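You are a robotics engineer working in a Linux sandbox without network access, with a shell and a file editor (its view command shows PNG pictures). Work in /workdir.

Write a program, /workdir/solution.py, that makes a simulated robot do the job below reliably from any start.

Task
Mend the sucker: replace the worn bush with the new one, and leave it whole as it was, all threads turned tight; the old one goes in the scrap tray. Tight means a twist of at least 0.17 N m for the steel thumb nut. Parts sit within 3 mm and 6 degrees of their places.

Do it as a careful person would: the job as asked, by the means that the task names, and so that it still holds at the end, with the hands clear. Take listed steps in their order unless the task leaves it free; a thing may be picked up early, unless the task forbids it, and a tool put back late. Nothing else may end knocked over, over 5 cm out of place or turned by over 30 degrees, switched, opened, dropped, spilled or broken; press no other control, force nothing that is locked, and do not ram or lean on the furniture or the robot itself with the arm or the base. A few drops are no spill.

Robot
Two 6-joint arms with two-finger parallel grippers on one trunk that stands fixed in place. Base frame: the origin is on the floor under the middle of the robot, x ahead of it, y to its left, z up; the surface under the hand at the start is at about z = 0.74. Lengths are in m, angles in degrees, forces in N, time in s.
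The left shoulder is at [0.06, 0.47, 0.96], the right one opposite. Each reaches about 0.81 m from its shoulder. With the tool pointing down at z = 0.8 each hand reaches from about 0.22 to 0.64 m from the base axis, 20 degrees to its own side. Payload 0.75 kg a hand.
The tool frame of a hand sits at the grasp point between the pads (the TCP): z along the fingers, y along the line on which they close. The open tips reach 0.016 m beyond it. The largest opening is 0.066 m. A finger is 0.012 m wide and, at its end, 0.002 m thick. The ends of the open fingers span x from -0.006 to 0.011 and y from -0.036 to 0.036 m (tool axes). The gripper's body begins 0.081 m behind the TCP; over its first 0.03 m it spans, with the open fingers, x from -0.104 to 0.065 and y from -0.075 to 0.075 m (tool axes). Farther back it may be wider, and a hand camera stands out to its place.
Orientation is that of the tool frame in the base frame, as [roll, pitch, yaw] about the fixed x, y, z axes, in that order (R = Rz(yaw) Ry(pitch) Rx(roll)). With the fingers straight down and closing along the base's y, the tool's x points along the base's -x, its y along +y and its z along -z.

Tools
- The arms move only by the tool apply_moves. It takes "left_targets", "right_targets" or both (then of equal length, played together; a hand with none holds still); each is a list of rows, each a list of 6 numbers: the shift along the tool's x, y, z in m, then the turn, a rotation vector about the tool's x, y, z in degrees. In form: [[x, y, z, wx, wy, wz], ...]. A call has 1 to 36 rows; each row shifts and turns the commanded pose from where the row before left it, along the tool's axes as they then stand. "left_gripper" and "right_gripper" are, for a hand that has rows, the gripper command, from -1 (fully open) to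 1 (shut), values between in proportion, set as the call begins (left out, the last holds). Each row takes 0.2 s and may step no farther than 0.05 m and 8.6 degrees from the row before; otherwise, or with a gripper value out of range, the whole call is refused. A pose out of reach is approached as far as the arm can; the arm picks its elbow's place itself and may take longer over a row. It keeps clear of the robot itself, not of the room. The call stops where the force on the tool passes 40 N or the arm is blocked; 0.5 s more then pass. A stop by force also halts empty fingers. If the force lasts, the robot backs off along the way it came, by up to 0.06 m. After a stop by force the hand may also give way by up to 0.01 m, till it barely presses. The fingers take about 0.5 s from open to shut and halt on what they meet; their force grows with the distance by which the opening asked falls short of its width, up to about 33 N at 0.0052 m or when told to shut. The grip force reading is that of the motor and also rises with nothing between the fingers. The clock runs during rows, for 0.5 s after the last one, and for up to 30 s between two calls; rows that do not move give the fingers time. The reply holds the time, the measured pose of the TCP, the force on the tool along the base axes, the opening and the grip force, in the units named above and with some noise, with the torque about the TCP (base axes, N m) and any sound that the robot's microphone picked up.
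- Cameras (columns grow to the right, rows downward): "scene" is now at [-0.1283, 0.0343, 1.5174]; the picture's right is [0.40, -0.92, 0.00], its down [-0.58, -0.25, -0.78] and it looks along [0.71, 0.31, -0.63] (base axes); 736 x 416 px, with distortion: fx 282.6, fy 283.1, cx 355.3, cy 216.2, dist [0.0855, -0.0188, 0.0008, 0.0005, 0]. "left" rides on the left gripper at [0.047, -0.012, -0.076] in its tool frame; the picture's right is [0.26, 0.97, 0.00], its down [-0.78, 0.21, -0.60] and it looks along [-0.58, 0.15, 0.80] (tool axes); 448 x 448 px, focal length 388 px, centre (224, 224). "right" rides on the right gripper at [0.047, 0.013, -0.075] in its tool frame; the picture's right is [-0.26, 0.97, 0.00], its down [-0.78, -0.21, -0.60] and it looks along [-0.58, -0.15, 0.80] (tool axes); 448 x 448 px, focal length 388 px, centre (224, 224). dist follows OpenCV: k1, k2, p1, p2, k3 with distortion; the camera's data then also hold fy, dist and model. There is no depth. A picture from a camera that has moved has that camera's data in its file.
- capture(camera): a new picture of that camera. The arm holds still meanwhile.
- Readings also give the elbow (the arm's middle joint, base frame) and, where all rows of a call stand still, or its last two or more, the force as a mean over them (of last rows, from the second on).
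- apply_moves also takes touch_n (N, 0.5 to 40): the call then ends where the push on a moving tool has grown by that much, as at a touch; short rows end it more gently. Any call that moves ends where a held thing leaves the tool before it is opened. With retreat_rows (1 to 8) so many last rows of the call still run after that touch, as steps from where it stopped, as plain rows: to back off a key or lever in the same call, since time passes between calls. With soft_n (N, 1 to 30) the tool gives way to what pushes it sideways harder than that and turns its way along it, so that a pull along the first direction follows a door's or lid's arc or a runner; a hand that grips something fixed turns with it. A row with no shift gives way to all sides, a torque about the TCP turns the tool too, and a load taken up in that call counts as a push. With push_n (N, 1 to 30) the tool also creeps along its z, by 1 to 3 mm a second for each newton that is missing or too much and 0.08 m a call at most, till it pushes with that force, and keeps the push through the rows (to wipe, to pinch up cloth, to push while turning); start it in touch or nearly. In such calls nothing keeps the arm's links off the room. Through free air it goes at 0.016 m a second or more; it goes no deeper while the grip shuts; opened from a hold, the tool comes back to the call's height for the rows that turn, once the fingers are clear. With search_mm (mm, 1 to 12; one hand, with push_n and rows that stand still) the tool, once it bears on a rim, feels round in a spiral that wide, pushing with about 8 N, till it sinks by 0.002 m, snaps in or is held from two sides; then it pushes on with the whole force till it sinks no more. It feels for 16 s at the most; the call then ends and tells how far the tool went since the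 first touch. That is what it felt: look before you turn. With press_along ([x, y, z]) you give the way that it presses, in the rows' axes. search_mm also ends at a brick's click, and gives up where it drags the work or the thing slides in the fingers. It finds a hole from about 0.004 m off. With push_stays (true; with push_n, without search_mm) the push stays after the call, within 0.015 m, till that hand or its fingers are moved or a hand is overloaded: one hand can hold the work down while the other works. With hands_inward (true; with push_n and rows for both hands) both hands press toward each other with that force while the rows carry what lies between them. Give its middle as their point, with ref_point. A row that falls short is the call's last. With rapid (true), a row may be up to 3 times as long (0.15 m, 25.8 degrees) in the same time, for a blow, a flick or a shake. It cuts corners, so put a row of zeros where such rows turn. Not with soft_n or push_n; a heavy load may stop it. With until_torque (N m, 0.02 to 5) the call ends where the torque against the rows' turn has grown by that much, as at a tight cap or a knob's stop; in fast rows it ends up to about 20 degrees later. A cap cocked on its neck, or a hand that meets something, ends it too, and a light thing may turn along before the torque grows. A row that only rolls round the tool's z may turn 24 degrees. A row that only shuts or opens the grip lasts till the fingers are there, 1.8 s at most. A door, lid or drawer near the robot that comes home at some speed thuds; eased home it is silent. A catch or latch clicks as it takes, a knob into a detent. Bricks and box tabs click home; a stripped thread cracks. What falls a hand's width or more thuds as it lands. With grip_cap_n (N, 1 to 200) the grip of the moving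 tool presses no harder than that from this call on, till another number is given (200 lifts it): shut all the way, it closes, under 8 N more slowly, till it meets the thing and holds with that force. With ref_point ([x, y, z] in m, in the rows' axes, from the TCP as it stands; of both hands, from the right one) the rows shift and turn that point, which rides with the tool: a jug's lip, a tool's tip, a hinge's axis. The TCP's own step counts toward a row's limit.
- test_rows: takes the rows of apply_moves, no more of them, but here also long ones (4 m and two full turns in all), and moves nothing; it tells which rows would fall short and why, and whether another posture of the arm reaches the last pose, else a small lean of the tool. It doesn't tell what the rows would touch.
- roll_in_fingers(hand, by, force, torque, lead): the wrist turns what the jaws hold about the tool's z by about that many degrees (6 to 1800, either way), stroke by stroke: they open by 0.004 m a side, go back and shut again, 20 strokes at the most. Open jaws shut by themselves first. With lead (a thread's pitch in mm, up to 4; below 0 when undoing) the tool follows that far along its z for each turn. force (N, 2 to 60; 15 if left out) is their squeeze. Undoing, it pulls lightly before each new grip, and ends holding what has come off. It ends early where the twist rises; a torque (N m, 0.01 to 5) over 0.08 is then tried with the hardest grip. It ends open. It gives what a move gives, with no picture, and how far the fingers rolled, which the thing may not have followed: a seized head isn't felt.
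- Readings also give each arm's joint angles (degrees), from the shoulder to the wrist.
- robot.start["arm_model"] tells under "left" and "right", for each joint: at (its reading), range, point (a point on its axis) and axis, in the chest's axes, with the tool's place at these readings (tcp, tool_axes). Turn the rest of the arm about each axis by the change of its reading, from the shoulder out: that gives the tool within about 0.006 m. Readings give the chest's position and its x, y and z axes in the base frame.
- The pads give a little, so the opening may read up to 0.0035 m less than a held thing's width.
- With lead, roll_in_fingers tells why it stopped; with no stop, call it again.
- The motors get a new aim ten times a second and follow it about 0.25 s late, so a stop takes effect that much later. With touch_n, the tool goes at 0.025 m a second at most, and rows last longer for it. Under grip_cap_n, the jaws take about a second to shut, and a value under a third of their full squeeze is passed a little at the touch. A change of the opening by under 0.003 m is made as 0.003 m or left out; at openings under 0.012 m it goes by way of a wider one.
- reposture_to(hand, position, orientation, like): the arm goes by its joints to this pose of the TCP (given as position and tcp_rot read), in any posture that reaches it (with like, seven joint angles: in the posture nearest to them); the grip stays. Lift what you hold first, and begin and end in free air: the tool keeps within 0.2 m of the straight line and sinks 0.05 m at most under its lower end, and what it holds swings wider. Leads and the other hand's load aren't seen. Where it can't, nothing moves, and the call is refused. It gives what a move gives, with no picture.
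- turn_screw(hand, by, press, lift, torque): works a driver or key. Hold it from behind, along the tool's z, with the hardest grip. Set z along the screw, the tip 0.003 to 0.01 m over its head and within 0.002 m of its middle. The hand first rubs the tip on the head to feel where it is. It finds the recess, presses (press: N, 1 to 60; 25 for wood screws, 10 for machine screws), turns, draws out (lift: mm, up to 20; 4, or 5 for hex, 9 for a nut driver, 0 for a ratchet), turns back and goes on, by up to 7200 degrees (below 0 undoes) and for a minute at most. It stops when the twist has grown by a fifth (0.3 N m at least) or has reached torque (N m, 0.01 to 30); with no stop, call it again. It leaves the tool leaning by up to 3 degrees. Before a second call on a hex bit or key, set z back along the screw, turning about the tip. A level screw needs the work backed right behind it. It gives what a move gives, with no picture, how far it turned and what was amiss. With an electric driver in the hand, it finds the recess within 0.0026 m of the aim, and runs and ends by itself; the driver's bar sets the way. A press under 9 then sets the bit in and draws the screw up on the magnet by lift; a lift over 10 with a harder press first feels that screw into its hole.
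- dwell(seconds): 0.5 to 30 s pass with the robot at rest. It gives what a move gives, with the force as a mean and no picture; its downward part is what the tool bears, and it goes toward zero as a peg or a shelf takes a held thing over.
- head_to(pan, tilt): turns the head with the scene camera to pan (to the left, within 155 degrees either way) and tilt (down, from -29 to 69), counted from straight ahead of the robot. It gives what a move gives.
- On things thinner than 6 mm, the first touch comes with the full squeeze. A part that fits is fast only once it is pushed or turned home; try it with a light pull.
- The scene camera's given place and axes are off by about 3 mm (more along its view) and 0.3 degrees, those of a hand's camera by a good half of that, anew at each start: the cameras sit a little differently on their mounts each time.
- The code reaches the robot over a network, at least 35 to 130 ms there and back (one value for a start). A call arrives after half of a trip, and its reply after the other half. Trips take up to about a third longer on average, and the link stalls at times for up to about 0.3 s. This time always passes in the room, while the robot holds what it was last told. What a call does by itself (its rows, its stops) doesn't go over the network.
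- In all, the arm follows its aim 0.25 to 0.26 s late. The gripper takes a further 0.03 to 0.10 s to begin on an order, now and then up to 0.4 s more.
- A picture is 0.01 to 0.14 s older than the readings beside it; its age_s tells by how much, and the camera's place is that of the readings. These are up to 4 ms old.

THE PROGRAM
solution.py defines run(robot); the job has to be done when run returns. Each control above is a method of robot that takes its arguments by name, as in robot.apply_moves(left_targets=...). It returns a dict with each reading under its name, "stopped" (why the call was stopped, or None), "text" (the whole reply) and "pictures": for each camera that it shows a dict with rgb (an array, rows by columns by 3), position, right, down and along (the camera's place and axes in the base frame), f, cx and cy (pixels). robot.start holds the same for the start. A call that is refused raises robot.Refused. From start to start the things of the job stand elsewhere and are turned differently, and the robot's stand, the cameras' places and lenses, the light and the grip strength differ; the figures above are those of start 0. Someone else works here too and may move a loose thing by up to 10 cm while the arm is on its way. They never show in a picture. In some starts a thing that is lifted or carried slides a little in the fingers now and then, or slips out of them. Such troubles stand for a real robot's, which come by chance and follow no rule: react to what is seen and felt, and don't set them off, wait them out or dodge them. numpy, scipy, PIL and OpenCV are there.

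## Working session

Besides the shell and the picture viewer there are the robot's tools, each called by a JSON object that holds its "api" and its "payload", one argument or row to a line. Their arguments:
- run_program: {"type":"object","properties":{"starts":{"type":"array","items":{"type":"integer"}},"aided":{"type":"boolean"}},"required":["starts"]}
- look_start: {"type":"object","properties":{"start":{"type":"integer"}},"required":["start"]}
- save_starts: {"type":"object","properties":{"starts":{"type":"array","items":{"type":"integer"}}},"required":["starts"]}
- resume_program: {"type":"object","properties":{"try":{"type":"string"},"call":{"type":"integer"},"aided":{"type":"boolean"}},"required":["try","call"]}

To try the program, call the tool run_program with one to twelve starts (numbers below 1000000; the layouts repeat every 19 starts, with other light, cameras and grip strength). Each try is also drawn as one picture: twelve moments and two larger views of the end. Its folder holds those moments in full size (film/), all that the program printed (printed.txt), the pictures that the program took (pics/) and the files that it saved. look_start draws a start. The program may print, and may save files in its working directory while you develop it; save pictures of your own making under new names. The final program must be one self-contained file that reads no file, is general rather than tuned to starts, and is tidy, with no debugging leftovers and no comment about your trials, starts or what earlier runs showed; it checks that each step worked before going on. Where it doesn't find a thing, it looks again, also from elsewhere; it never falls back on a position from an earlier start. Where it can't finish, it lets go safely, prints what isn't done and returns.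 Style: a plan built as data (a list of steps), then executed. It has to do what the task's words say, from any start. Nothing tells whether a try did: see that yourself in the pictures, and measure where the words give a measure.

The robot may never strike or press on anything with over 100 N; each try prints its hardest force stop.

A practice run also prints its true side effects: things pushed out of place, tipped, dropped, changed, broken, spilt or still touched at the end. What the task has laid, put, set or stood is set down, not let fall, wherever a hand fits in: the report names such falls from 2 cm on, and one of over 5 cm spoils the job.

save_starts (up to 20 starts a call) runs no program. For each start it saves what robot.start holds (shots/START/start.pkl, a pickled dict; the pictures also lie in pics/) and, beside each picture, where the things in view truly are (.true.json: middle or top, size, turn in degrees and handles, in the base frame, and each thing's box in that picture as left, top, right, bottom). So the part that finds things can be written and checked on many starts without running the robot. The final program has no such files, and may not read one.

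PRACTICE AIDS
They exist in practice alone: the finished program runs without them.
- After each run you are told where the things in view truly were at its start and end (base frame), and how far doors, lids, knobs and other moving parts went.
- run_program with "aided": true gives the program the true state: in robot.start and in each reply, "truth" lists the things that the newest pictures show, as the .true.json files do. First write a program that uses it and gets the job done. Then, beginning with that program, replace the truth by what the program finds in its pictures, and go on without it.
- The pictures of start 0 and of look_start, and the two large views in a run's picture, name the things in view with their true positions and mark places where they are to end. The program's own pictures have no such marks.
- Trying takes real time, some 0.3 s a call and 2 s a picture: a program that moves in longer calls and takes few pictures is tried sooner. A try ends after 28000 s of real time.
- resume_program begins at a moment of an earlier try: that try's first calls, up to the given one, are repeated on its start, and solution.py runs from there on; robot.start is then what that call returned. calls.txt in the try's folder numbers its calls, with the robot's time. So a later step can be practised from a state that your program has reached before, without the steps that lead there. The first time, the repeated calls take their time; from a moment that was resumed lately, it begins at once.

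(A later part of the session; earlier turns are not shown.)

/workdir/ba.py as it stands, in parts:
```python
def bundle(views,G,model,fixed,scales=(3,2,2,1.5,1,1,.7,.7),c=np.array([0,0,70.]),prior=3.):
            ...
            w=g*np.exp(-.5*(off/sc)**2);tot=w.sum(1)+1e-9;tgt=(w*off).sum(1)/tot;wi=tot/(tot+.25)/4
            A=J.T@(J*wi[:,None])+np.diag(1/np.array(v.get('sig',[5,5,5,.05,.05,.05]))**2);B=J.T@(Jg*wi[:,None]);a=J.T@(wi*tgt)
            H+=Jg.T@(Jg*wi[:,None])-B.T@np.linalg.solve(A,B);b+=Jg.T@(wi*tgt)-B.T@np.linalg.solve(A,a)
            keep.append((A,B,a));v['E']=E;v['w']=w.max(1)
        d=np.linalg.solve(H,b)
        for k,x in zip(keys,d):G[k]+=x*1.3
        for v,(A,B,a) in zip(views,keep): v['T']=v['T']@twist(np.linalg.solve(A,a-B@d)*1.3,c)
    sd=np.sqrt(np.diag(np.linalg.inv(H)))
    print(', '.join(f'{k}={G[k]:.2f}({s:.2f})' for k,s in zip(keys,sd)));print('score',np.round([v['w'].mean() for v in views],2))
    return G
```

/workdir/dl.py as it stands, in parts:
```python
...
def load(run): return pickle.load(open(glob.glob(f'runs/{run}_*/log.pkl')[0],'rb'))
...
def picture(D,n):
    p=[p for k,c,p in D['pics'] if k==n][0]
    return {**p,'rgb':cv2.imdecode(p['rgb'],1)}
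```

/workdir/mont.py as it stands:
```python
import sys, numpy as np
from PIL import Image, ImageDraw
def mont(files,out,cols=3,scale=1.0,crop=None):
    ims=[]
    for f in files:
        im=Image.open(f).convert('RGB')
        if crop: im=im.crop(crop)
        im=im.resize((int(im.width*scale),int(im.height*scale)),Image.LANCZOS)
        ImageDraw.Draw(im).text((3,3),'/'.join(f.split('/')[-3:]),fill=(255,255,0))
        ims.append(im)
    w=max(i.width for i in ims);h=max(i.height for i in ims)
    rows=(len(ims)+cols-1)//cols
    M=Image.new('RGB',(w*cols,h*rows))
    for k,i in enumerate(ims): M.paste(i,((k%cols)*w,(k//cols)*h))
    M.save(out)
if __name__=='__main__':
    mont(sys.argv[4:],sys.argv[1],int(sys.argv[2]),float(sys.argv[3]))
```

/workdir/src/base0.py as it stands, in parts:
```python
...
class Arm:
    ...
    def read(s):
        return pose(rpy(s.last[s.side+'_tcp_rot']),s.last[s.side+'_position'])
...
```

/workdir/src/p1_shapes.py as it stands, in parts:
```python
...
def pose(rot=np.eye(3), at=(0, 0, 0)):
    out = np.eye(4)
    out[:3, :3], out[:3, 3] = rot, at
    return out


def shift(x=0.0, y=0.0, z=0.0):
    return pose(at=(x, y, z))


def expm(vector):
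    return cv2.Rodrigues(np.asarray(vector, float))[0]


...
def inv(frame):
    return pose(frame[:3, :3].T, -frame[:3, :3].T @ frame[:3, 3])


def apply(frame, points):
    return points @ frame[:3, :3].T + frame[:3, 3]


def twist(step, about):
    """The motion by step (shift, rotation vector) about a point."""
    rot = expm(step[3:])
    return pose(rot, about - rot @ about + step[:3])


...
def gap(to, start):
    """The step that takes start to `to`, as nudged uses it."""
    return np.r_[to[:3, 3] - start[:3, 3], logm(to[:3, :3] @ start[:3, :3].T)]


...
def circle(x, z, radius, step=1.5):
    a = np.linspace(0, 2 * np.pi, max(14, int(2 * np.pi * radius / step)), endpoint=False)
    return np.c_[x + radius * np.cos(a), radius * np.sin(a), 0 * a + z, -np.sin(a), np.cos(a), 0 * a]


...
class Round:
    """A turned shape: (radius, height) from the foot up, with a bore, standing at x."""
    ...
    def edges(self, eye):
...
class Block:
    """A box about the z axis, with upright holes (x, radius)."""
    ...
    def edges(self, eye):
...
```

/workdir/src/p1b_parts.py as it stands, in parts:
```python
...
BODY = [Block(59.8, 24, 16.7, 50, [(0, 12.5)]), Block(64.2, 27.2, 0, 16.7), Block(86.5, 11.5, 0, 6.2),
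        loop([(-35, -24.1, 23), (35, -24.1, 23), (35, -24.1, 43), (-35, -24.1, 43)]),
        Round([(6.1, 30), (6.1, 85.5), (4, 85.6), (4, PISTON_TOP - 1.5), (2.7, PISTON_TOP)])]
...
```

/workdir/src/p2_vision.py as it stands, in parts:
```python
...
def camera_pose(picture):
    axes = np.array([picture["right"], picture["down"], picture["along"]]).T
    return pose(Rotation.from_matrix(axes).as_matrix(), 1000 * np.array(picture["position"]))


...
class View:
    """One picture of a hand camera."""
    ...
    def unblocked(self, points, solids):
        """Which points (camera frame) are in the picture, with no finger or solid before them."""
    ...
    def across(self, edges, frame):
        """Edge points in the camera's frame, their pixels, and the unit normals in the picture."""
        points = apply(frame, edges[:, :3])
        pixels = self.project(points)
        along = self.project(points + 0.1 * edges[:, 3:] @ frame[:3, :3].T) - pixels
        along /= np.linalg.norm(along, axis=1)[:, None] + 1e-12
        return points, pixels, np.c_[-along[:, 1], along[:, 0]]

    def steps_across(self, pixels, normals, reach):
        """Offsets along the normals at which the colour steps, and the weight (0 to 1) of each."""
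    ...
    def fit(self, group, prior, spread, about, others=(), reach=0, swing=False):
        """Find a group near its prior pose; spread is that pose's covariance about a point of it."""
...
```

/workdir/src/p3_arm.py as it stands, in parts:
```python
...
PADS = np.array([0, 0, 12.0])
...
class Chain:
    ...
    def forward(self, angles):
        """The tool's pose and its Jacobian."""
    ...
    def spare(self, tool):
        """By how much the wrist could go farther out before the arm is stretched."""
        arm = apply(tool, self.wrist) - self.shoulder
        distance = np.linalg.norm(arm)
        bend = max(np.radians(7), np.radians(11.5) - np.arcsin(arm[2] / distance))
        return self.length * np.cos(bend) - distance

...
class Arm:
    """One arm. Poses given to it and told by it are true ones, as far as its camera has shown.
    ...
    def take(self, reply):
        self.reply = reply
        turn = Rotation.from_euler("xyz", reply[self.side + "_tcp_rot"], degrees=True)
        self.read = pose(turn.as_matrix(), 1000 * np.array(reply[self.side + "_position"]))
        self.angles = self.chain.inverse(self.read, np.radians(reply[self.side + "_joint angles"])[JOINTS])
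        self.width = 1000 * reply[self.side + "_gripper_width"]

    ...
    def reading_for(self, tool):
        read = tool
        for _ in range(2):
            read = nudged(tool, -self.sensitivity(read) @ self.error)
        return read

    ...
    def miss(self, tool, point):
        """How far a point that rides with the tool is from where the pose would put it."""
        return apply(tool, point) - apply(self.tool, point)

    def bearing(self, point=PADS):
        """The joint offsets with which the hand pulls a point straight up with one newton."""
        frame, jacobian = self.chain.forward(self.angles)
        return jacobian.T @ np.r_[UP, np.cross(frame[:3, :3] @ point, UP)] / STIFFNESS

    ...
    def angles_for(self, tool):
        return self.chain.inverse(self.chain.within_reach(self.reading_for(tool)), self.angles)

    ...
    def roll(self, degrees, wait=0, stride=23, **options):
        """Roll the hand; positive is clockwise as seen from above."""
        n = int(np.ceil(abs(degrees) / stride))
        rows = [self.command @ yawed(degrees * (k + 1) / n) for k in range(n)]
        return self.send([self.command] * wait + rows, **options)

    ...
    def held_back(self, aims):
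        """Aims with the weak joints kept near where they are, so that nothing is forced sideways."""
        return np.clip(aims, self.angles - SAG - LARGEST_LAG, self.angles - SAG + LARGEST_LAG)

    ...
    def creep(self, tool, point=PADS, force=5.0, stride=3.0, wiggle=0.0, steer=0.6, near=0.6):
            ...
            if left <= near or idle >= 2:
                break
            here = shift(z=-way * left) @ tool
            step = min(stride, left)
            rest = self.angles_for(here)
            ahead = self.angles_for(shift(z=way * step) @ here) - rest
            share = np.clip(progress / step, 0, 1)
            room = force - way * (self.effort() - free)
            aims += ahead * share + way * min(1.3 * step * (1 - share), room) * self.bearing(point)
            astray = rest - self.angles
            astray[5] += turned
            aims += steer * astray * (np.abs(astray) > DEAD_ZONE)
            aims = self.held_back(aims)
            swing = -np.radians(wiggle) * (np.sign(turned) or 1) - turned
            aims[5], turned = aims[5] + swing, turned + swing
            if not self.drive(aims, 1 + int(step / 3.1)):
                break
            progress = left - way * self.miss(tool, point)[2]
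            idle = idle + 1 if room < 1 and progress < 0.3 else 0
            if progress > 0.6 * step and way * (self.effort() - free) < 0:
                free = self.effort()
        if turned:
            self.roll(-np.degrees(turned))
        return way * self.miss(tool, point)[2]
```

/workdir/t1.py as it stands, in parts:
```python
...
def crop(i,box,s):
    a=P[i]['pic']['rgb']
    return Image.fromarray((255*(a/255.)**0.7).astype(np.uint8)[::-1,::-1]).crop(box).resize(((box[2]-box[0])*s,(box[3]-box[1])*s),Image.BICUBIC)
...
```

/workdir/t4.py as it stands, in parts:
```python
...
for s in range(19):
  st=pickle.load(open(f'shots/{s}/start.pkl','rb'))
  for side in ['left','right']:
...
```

```bash
cd /workdir && cat > t6.py <<'EOF'
from dl import *
D=load('014');m=D['base']
class R: start=D['start']
a=Arm(R,'left');a.__dict__.update(m['arms']['left']);S=m['job']['sucker']
tool=a.tool
print(inv(S)@tool)
for n,name,kw,r in D['log'][:24]:
    if name!='apply_moves': continue
    a.take(r);miss=a.miss(tool,PADS);here=shift(z=-miss[2])@tool
    rest=a.angles_for(here)
    print(n,S[:3,:3].T@miss,np.degrees(rest-a.angles),a.chain.spare(a.reading_for(here)).round(), gap(a.chain.forward(rest)[0],a.reading_for(here))[:3],np.degrees(gap(tool,a.tool)[3:]))
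EOF
python t6.py
```

```text
[[-0.71 -0.7  -0.01  1.06]
 [-0.7   0.71 -0.    0.42]
 [ 0.01  0.   -1.   68.98]
 [ 0.    0.    0.    1.  ]]
462 [-0.63 -0.4  -0.6 ] [-0.14 -0.05  0.1   0.41  0.06  6.56] 100.0 [-0.  0.  0.] [-0.21  0.26  6.92]
463 [-1.45 -1.34 -5.66] [-0.09 -0.03  0.05  0.48  0.41 -7.22] 100.0 [0. 0. 0.] [-0.18  0.65 -6.86]
464 [ -1.45  -1.56 -10.01] [ 0.05 -0.1   0.2   0.16  0.25  7.54] 99.0 [0. 0. 0.] [0.08 0.39 7.6 ]
465 [ -1.69  -1.75 -16.18] [ 0.03 -0.01  0.02  0.24  0.55 -7.28] 98.0 [0. 0. 0.] [ 0.06  0.66 -7.17]
466 [ -2.19  -1.37 -21.72] [ 0.08 -0.03  0.07 -0.04  0.59  7.65] 98.0 [ 0. -0.  0.] [0.35 0.58 7.58]
467 [ -2.57  -1.12 -22.46] [-0.02 -0.1   0.19  0.11  0.51 15.7 ] 97.0 [ 0. -0.  0.] [ 0.25  0.63 15.81]
469 [ -2.68  -1.13 -28.64] [-0.   -0.06  0.11  0.05  0.64 20.7 ] 97.0 [ 0. -0.  0.] [ 0.34  0.72 20.78]
470 [ -1.66  -1.65 -32.42] [ 0.13  0.08 -0.15 -0.05  0.76  2.1 ] 96.0 [ 0. -0.  0.] [0.35 0.61 1.96]
471 [ -2.16  -1.61 -35.36] [ 0.09  0.08 -0.14  0.    0.87 15.06] 95.0 [ 0. -0.  0.] [ 0.4   0.79 15.01]
472 [ -2.14  -1.94 -39.77] [ 0.1  -0.    0.    0.08  0.71 -3.23] 95.0 [ 0. -0.  0.] [ 0.25  0.69 -3.27]
473 [ -3.28  -1.88 -45.35] [ 0.08  0.04 -0.07  0.01  1.09  9.82] 94.0 [ 0. -0.  0.] [0.47 1.   9.78]
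474 [ -3.46  -1.7  -45.9 ] [ 0.    0.01 -0.02  0.12  1.05 17.62] 93.0 [ 0. -0.  0.] [ 0.38  1.06 17.7 ]
476 [ -3.86  -1.73 -51.2 ] [ 0.03  0.02 -0.03  0.03  1.17 22.92] 92.0 [0. 0. 0.] [ 0.48  1.16 22.96]
477 [ -4.14  -2.52 -56.51] [ 0.05 -0.   -0.01  0.18  1.29  4.72] 91.0 [ 0. -0.  0.] [0.41 1.24 4.76]
478 [ -4.01  -2.69 -58.96] [ 0.05  0.08 -0.14  0.21  1.43 17.84] 91.0 [ 0. -0.  0.] [ 0.38  1.39 17.9 ]
479 [ -5.99  -3.76 -65.27] [ 0.06 -0.02  0.01  0.3   1.85 -0.84] 89.0 [-0. -0.  0.] [ 0.56  1.79 -0.79]
480 [ -6.16  -2.35 -68.71] [ 0.06  0.12 -0.23 -0.1   2.07 12.52] 89.0 [ 0. -0.  0.] [ 0.86  1.82 12.46]
481 [ -6.68  -3.5  -72.16] [ 0.05  0.   -0.03  0.19  2.05 -6.04] 88.0 [ 0. -0.  0.] [ 0.79  1.91 -6.01]
482 [ -8.1   -2.94 -76.99] [ 0.03 -0.12  0.18 -0.05  2.12  8.66] 87.0 [ 0. -0.  0.] [0.93 2.02 8.63]
483 [ -7.98  -2.91 -80.99] [ 0.04 -0.04  0.05 -0.07  2.24 -7.46] 85.0 [ 0. -0.  0.] [ 1.13  1.97 -7.51]
484 [ -8.49  -3.03 -83.54] [  0.     0.04  -0.1    0.01   2.56 -15.69] 85.0 [-0.  0.  0.] [  1.31   2.19 -15.66]
```

```bash
cd /workdir && python - <<'EOF'
s=open('/workdir/src/p3_arm.py').read()
s=s.replace("""            aims += ahead * share + way * min(1.3 * step * (1 - share), room) * self.bearing(point)
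""","")
s=s.replace("""            aims = self.held_back(aims)
            swing""","""            aims = self.held_back(aims) + ahead * share + way * min(1.3 * step * (1 - share), room) * self.bearing(point)
            swing""")
s=s.replace("self.roll(-np.degrees(turned))","self.roll(np.degrees(turned))")
open('/workdir/src/p3_arm.py','w').write(s)
EOF
f=(runs/014*/pics/*left.png); echo ${#f[@]}; python mont.py v/a.png 3 1.0 ${f[2]} ${f[3]} ${f[7]} ${f[8]} ${f[9]} ${f[-1]}
```

```text
13
```

View /workdir/v/a.png

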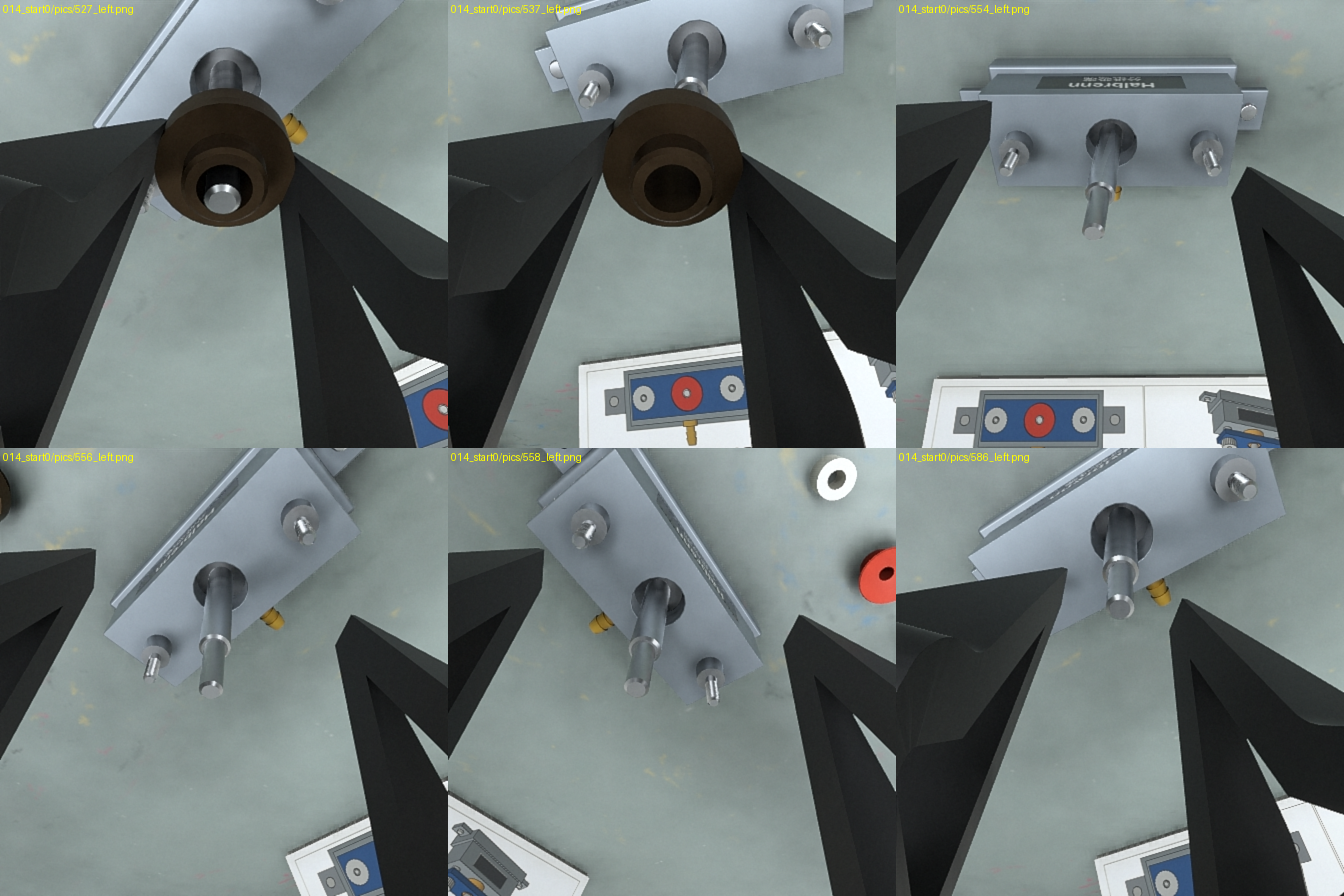

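```bash
cd /workdir && cat > ba2.py <<'EOF'
from dl import *
def view_of(D,n,fit):
    v=View(picture(D,n));v.hidden=np.unpackbits(fit['hidden']).reshape(448,448);return v
def alledges(group,frame):
    rows=[]
    for shapes,place in group:
        eye=inv(frame@place)[:3,3];own=np.vstack([e for s in shapes for e in s.edges(eye)])
        rows.append(np.c_[apply(place,own[:,:3]),own[:,3:]@place[:3,:3].T])
    return np.vstack(rows)
def bundle(obs,G,fixed=(),scales=(4,3,3,2,2,1.5,1,1,.7,.7),prior=3.):
    G=dict(G);keys=[k for k in G if k not in fixed];G0=dict(G);K=len(keys)
    for sc in scales:
        H=np.eye(K)/prior**2;b=np.array([(G0[k]-G[k])/prior**2 for k in keys]);keep=[]
        for o in obs:
            v,T,c=o['view'],o['frame'],np.array(o.get('about',[0,0,60.]))
            g=o['model'](G);E=alledges(g,T);ok=v.unblocked(apply(T,E[:,:3]),[(s,T@p) for s,p in g]+o.get('others',[]));E=E[ok]
            P,uv,n=v.across(E,T);off,st=v.steps_across(uv,n,max(2,int(2*sc+.5)))
            dP=np.c_[n*v.f,-(n*(uv-v.centre)).sum(1)]/P[:,2:]@T[:3,:3];J=np.c_[dP,np.cross(E[:,:3]-c,dP)];Jg=np.zeros((len(E),K))
            for i,k in enumerate(keys):
                for d in (1e-4,-1e-4):
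                    E2=alledges(o['model']({**G,k:G[k]+d}),T)
                    if len(E2)==len(ok): Jg[:,i]=((E2[ok,:3]-E[:,:3])*dP).sum(1)/d;break
            w=st*np.exp(-.5*(off/sc)**2);tot=w.sum(1)+1e-9;tgt=(w*off).sum(1)/tot;wi=tot/(tot+.25)/4
            A=J.T@(J*wi[:,None])+np.diag(1/np.array(o.get('sig',[3,3,3,.03,.03,.03]))**2);B=J.T@(Jg*wi[:,None]);a=J.T@(wi*tgt)
            H+=Jg.T@(Jg*wi[:,None])-B.T@np.linalg.solve(A,B);b+=Jg.T@(wi*tgt)-B.T@np.linalg.solve(A,a)
            keep.append((A,B,a,c));o['uv']=uv;o['w']=w.max(1)
        d=np.linalg.solve(H,b)
        for k,x in zip(keys,d):G[k]+=x*1.2
        for o,(A,B,a,c) in zip(obs,keep): o['frame']=o['frame']@twist(np.linalg.solve(A,a-B@d)*1.2,c)
    sd=np.sqrt(np.diag(np.linalg.inv(H)))
    print(', '.join(f'{k}={G[k]:.2f}({s:.2f})' for k,s in zip(keys,sd)));print('score',np.round([o['w'].mean() for o in obs],2))
    return G
def draw(obs,out='v/a.png',S=2,cols=2,crop=None):
    ims=[]
    for o in obs:
        im=cv2.resize(o['view'].rgb[...,::-1].copy(),None,fx=S,fy=S,interpolation=cv2.INTER_CUBIC)
        for (x,y),w in zip(o['uv'],o['w']): cv2.circle(im,(int((x+.5)*S),int((y+.5)*S)),1,(0,255,0) if w>.4 else (0,0,255),-1)
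        if crop: im=im[crop[1]*S:crop[3]*S,crop[0]*S:crop[2]*S]
        ims.append(im)
    while len(ims)%cols: ims.append(0*ims[0])
    cv2.imwrite(out,np.vstack([np.hstack(ims[i:i+cols]) for i in range(0,len(ims),cols)]))
EOF
cat > t7.py <<'EOF'
from ba2 import *
def piston(G,s):
    P=[Round([(G['pr'],14),(G['pr'],G['ps']-G['pc']),(G['pr']-G['pc'],G['ps']),(G['sr'],G['ps']+.01),(G['sr'],93-G['sc']),(G['tr'],93)])]
    return (P,pose(expm([G['tx'+s]/60,G['ty'+s]/60,0]),[G['px'+s],G['py'+s],G['pz'+s]]))
def body(G):
    B=[Block(59.8,24,16.7,50,[(0,G['bore'])])]+BODY[1:4]
    return B+[Round([(G['or'],50),(G['or'],G['oz']),(G['st'],G['oz']+.01),(G['st'],G['sz']-G['stc']),(G['st']-G['stc'],G['sz'])],x=x) for x in (-45,45)]
def bush(G): return [Round([(12,0),(12,12),(G['fr'],12.01),(G['fr'],G['fz']),(G['nr'],G['fz']+.01),(G['nr'],G['nz']-G['nc']),(G['nr']-G['nc'],G['nz'])],G['bb'])]
G=dict(pr=6.1,ps=69.5,pc=1,sr=4.3,sc=1.3,tr=3,bore=12.5,**{'or':7.5},oz=60.4,st=3,sz=78,stc=.8,fr=16.5,fz=22,nr=9.7,nz=30,nc=.8,bb=6.8)
for s,v in dict(a=(0,0,24,-1,-2),b=(0,0,24,-1,3),c=(0,0,16,0,1.5)).items():
    for k,x in zip(('px','py','pz','tx','ty'),v): G[k+s]=x
obs=[]
for run,ns,model in (('012',(440,450),lambda G:[(body(G),np.eye(4)),piston(G,'a'),(bush(G),shift(z=38))]),('014',(500,508),lambda G:[(body(G),np.eye(4)),piston(G,'b')]),('014',(530,540),lambda G:[(body(G),np.eye(4)),piston(G,'c')])):
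    D=load(run)
    for f in D['fits']:
        if ns[0]<=f['n']<=ns[1] and f['group'][0][0]=='BODY': obs.append(dict(view=view_of(D,f['n'],f),frame=f['frame'],model=model))
print(len(obs))
G=bundle(obs,G,scales=(7,6,5,4,3,3,2,2,1.5,1,1,.7,.7));draw([obs[1],obs[3],obs[6],obs[-1]],crop=(60,0,420,330))
EOF
python t7.py
```

```text
9
pr=5.91(0.03), ps=69.28(0.20), pc=0.05(0.07), sr=3.96(0.04), sc=-0.01(0.20), tr=3.95(0.07), bore=12.44(0.06), or=6.65(0.04), oz=59.62(0.19), st=0.02(0.03), sz=74.07(0.17), stc=-0.04(0.07), fr=16.85(0.05), fz=22.80(0.27), nr=6.17(0.09), nz=31.34(0.35), nc=-0.03(0.13), bb=6.19(0.11), pxa=0.46(0.20), pya=-0.67(0.29), pza=25.41(0.34), txa=-0.81(0.26), tya=-1.17(0.19), pxb=-0.33(0.14), pyb=-1.05(0.18), pzb=24.44(0.33), txb=-3.82(0.20), tyb=3.28(0.16), pxc=-1.24(0.35), pyc=-1.90(0.41), pzc=16.63(1.35), txc=-3.49(0.45), tyc=2.77(0.46)
score [0.56 0.52 0.55 0.51 0.61 0.52 0.55 0.51 0.57]
```

View /workdir/v/a.png

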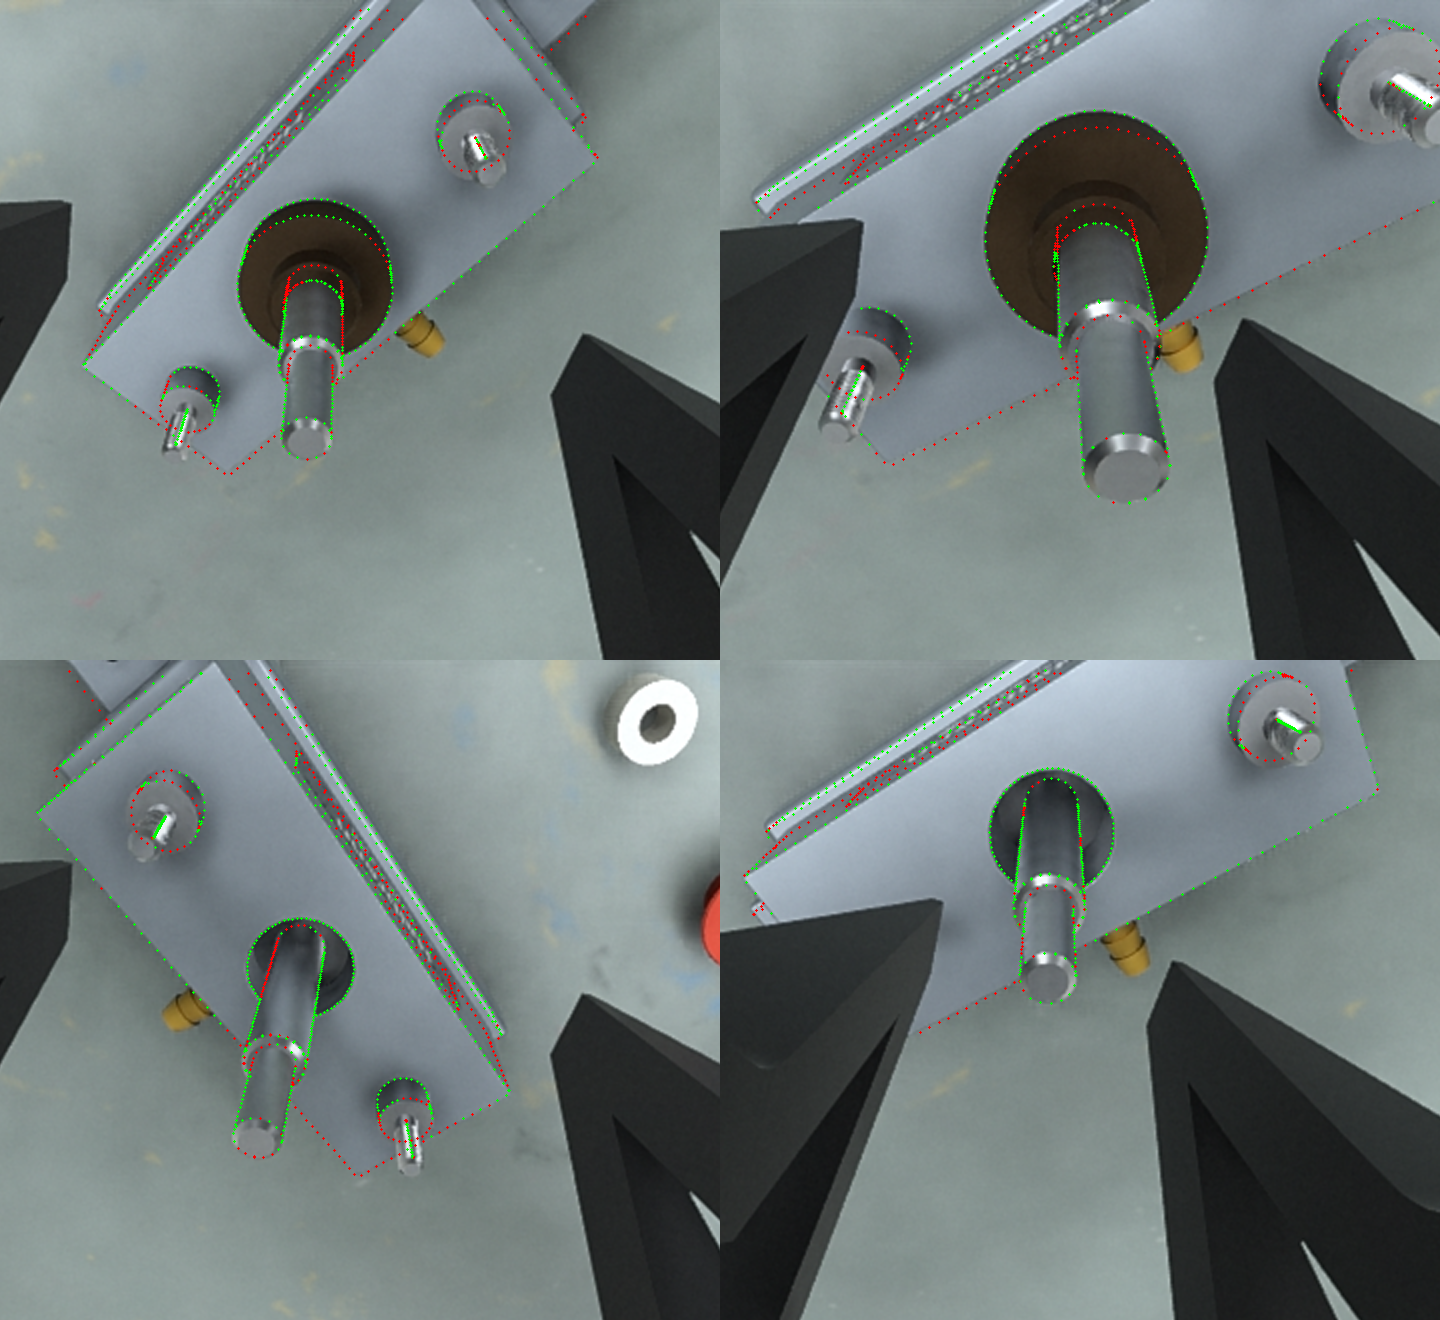

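```bash
cd /workdir && python - <<'EOF'
s=open('t7.py').read()
s=s.replace("G=bundle(obs,G,scales=(7,6,5,4,3,3,2,2,1.5,1,1,.7,.7));","G.update(pr=6,sr=4,sc=1,ps=70,st=2.8,fr=17,fz=22,nr=10,bb=6.8,**{'or':7},oz=60)\nG=bundle(obs,G,fixed=[k for k in G if k[-1] not in 'abc' or len(k)!=3],scales=(7,6,5,4,3,3,2));G=bundle(obs,G,scales=(2,1.5,1.5,1,1,1,.7,.7,.7),prior=1);").replace("crop=(60,0,420,330)","crop=(90,20,430,300)")
open('t7.py','w').write(s)
EOF
python t7.py
```

```text
9
stc=1.79(0.06), pxa=0.79(0.18), pya=-0.69(0.26), pza=25.41(0.25), txa=-0.86(0.24), tya=-1.82(0.17), pxb=-0.09(0.13), pyb=-1.07(0.16), pzb=24.54(0.26), txb=-3.78(0.17), tyb=2.89(0.14), pxc=-0.93(0.34), pyc=-1.97(0.40), pzc=13.53(1.34), txc=-4.31(0.45), tyc=2.43(0.41)
score [0.65 0.68 0.66 0.62 0.69 0.71 0.69 0.69 0.74]
pr=6.00(0.03), ps=69.60(0.20), pc=1.04(0.07), sr=3.99(0.04), sc=1.09(0.20), tr=3.03(0.08), bore=12.52(0.06), or=6.88(0.04), oz=60.74(0.18), st=2.76(0.03), sz=78.64(0.17), stc=0.88(0.07), fr=16.96(0.05), fz=22.27(0.25), nr=9.90(0.07), nz=29.59(0.27), nc=-0.01(0.11), bb=5.62(0.17), pxa=0.47(0.20), pya=-0.75(0.29), pza=25.53(0.31), txa=-0.85(0.26), tya=-1.55(0.19), pxb=-0.27(0.14), pyb=-0.48(0.17), pzb=24.79(0.30), txb=-2.35(0.19), tyb=3.15(0.15), pxc=-0.77(0.31), pyc=-1.89(0.37), pzc=14.16(0.85), txc=-4.17(0.37), tyc=2.45(0.38)
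score [0.58 0.53 0.52 0.49 0.63 0.6  0.48 0.6  0.58]
```

View /workdir/v/a.png

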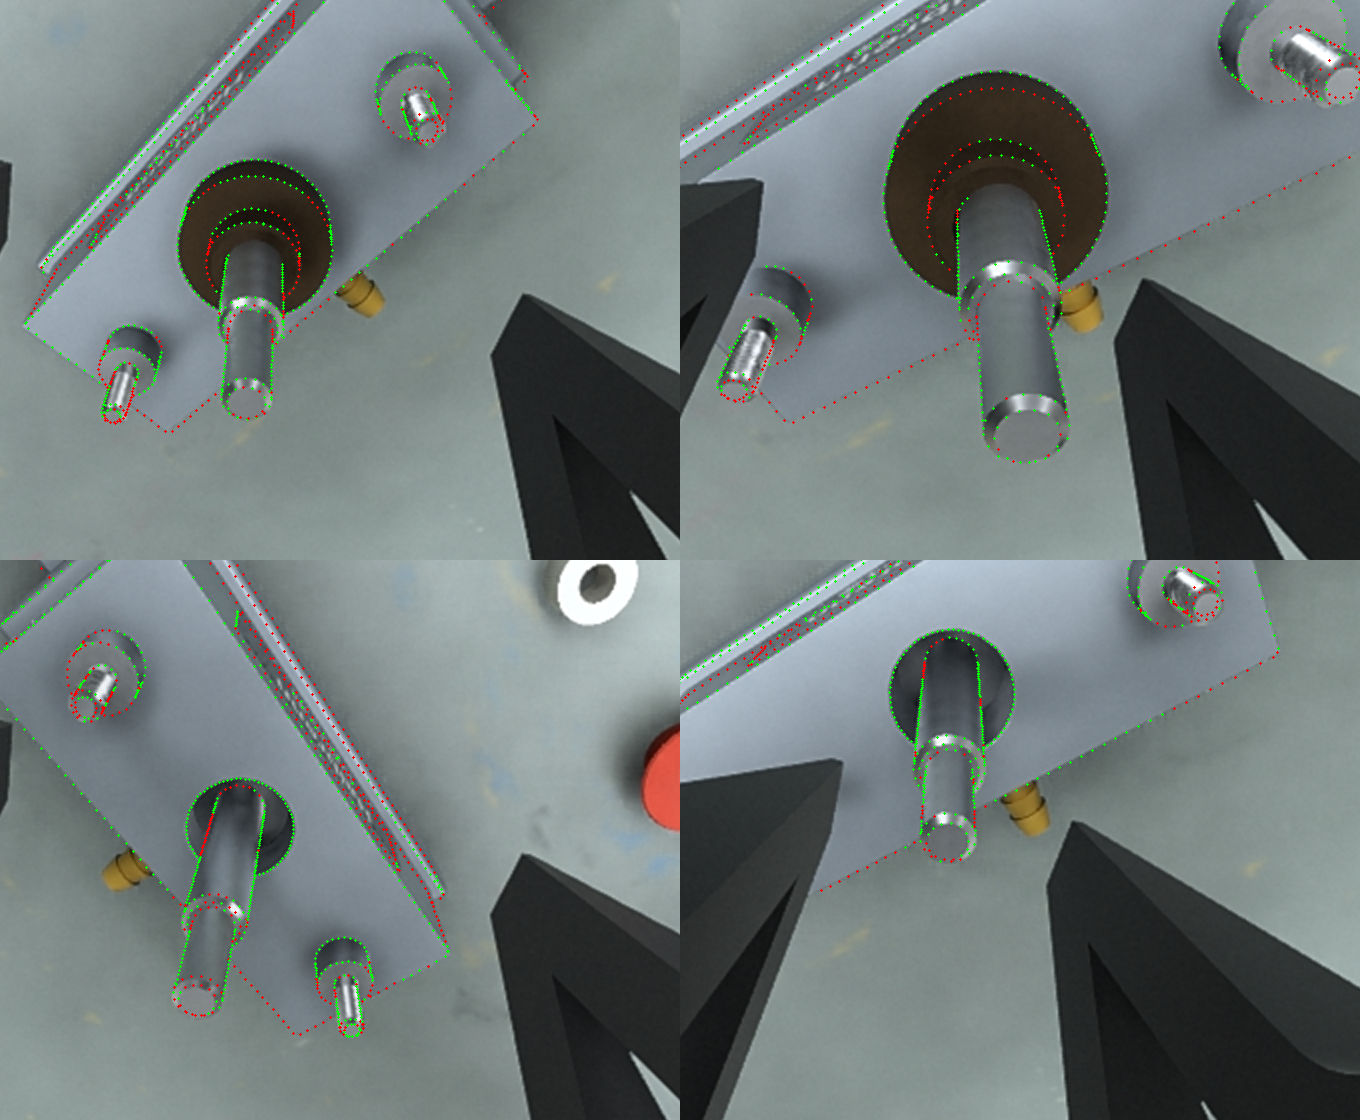

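```bash
cd /workdir && cat > t8.py <<'EOF'
from dl import *
ims=[]
for s in range(19):
    st=pickle.load(open(f'shots/{s}/start.pkl','rb'));p=st['pictures']['scene']
    if s==0: print({k:v for k,v in p.items() if k!='rgb'})
    X,Y=np.meshgrid(np.arange(1000,50,-4.),np.arange(750,-450,-4.),indexing='ij')
    P=apply(inv(camera_pose(p)),np.stack([X,Y,0*X+740],-1).reshape(-1,3))
    uv=cv2.projectPoints(P,np.zeros(3),np.zeros(3),np.array([[p['f'],0,p['cx']-.5],[0,p.get('fy',p['f']),p['cy']-.5],[0,0,1]]),np.array(p.get('dist',[0]*5),float))[0].reshape(*X.shape,2).astype(np.float32)
    im=cv2.remap(p['rgb'],uv[...,0],uv[...,1],cv2.INTER_LINEAR)[...,::-1].copy()
    cv2.circle(im,((750-470)//4,(1000-60)//4),590//4,(0,255,255),1);cv2.putText(im,str(s),(3,15),0,.5,(0,255,255))
    ims.append(im)
ims.append(0*im)
cv2.imwrite('v/a.png',np.vstack([np.hstack(ims[i:i+5]) for i in range(0,20,5)]))
EOF
python t8.py
```

```text
{'position': array([-0.13,  0.03,  1.52]), 'right': array([ 0.4 , -0.92,  0.  ]), 'down': array([-0.58, -0.25, -0.78]), 'along': array([ 0.71,  0.31, -0.63]), 'f': 282.6, 'cx': 355.3, 'cy': 216.2, 'fy': 283.1, 'dist': array([ 0.09, -0.02,  0.  ,  0.  ,  0.  ]), 'model': 'radial', 'age_s': 0.029}
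```

View /workdir/v/a.png

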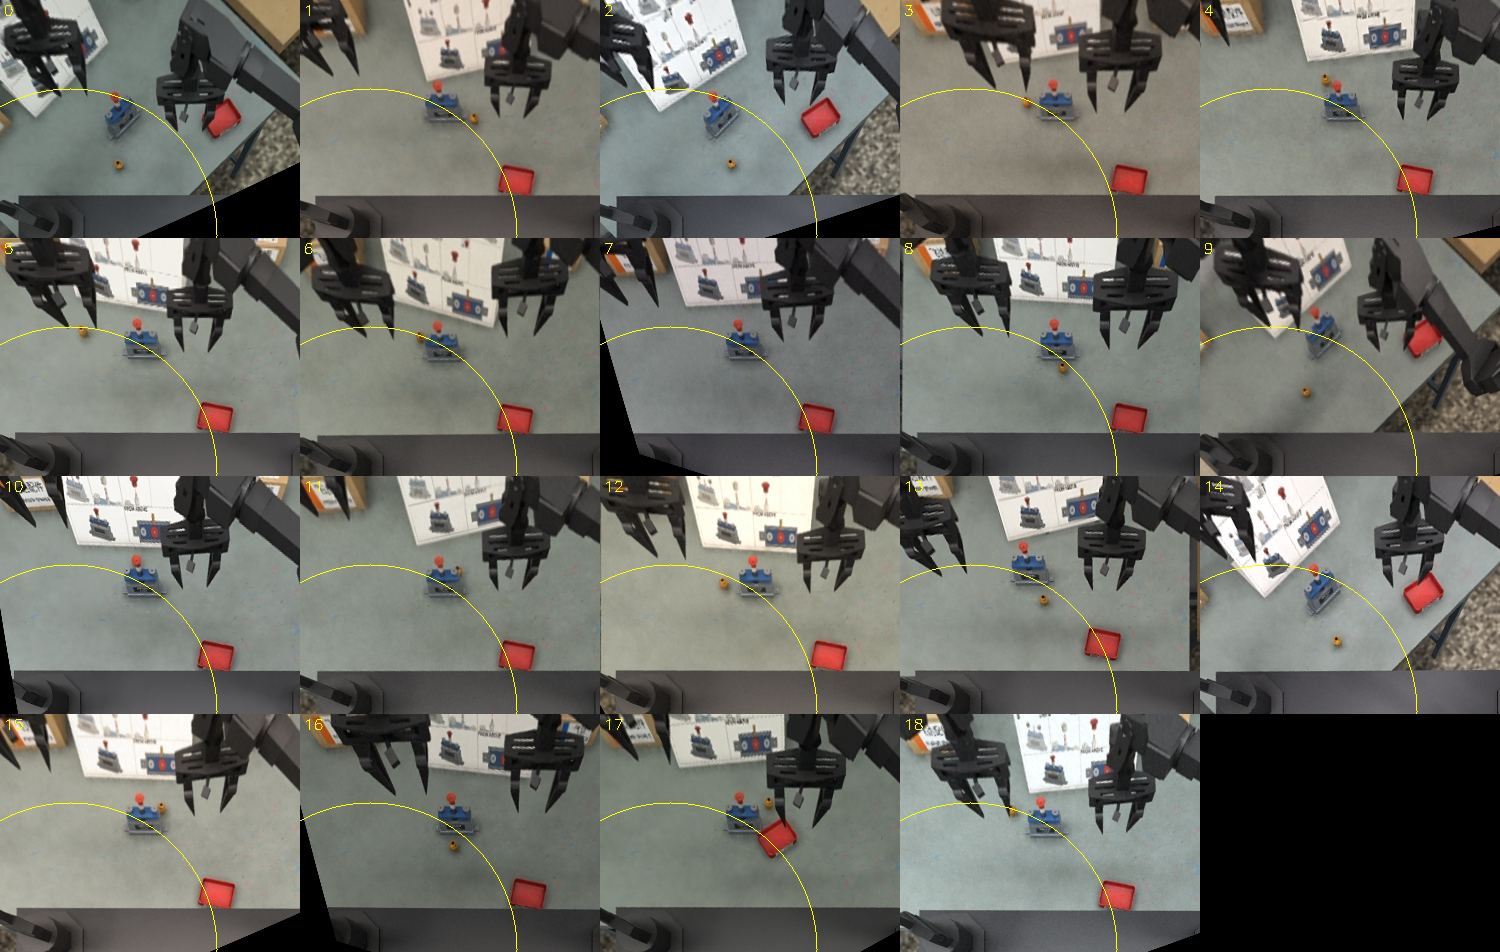

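```bash
cd /workdir && cat > t9.py <<'EOF'
from ba2 import *
D=load('009')
for t in D['start']['truth']:
    if 'size' in t: print(t['name'],t['size'],t['foot_top_z'])
obs=[];obs2=[]
for f in D['fits']:
    if f['group'][0][0]=='RING': obs.append(dict(view=view_of(D,f['n'],f),frame=f['frame'],about=[0,0,7],sig=[2,2,2,.05,.05,.01],model=lambda G:[([Round([(9,0),(9,G['h'])],G['b'])],np.eye(4))]))
    if f['group'][0][0]=='CUP': obs2.append(dict(view=view_of(D,f['n'],f),frame=f['frame'],about=[0,0,7],sig=[2,2,2,.05,.05,.01],model=lambda G:[([Round([(G['r'],0),(G['r'],G['m']),(16,G['h'])],G['b'],mouth=G['mo'])],np.eye(4))]))
bundle(obs,dict(h=13,b=4.4),scales=(5,4,3,2,2,1.5,1,1,.7,.7));bundle(obs2,dict(r=9.3,m=11,h=16.3,b=3.6,mo=11),fixed=('r','m','h'),scales=(2,1.5,1,1,.7,.7))
draw(obs+obs2,S=3,cols=3,crop=(150,90,300,250))
EOF
python t9.py
```

```text
sucker piston [0.024, 0.024, 0.093] [0.756, 0.849]
new bush [0.034, 0.032, 0.03] [0.74, 0.77]
blue cover plate [0.116, 0.038, 0.008] [0.8, 0.808]
white spacer ring [0.018, 0.017, 0.013] [0.825, 0.838]
steel thumb nut [0.024, 0.024, 0.012] [0.808, 0.82]
steel thumb nut [0.024, 0.024, 0.012] [0.808, 0.82]
red sucker cup [0.032, 0.032, 0.017] [0.839, 0.856]
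worn bush [0.034, 0.032, 0.03] [0.778, 0.808]Traceback (most recent call last):
  File "/workdir/t9.py", line 4, in <module>
    if 'size' in t: print(t['name'],t['size'],t['foot_top_z'])
                                              ~^^^^^^^^^^^^^^
KeyError: 'foot_top_z'
```

View /workdir/v/a.png

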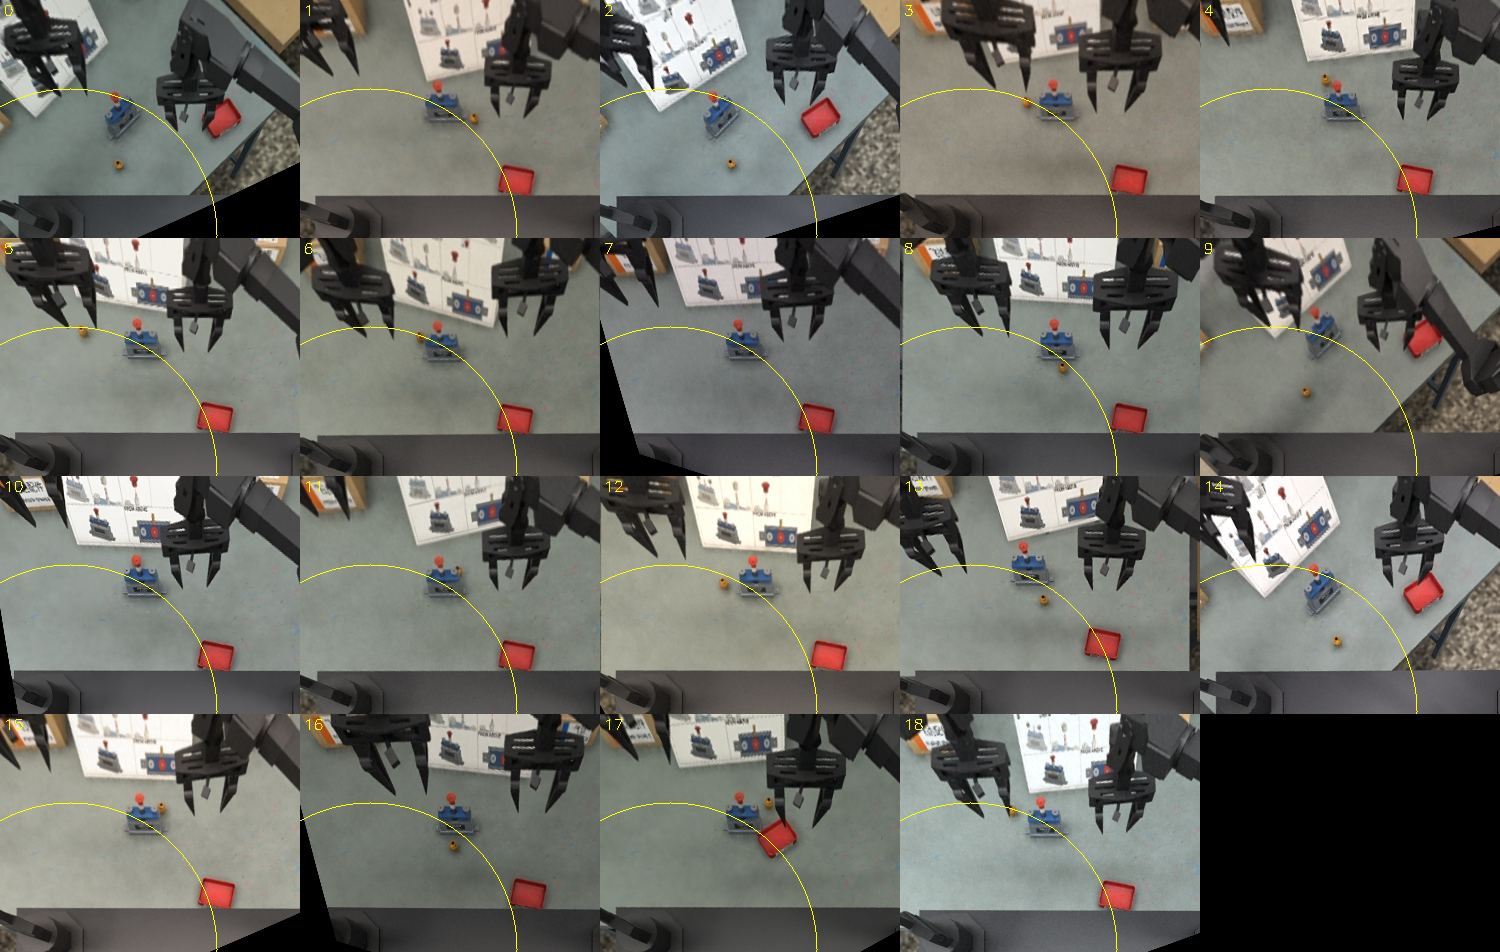

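```bash
cd /workdir && sed -i "s/if 'size' in t: print/if 'foot_top_z' in t and 0: print/" t9.py && python t9.py
```

```text
h=16.05(0.74), b=4.81(0.15)
score [0.23 0.21 0.19]
b=4.04(0.07), mo=11.97(0.18)
score [0.79 0.66 0.66]
```

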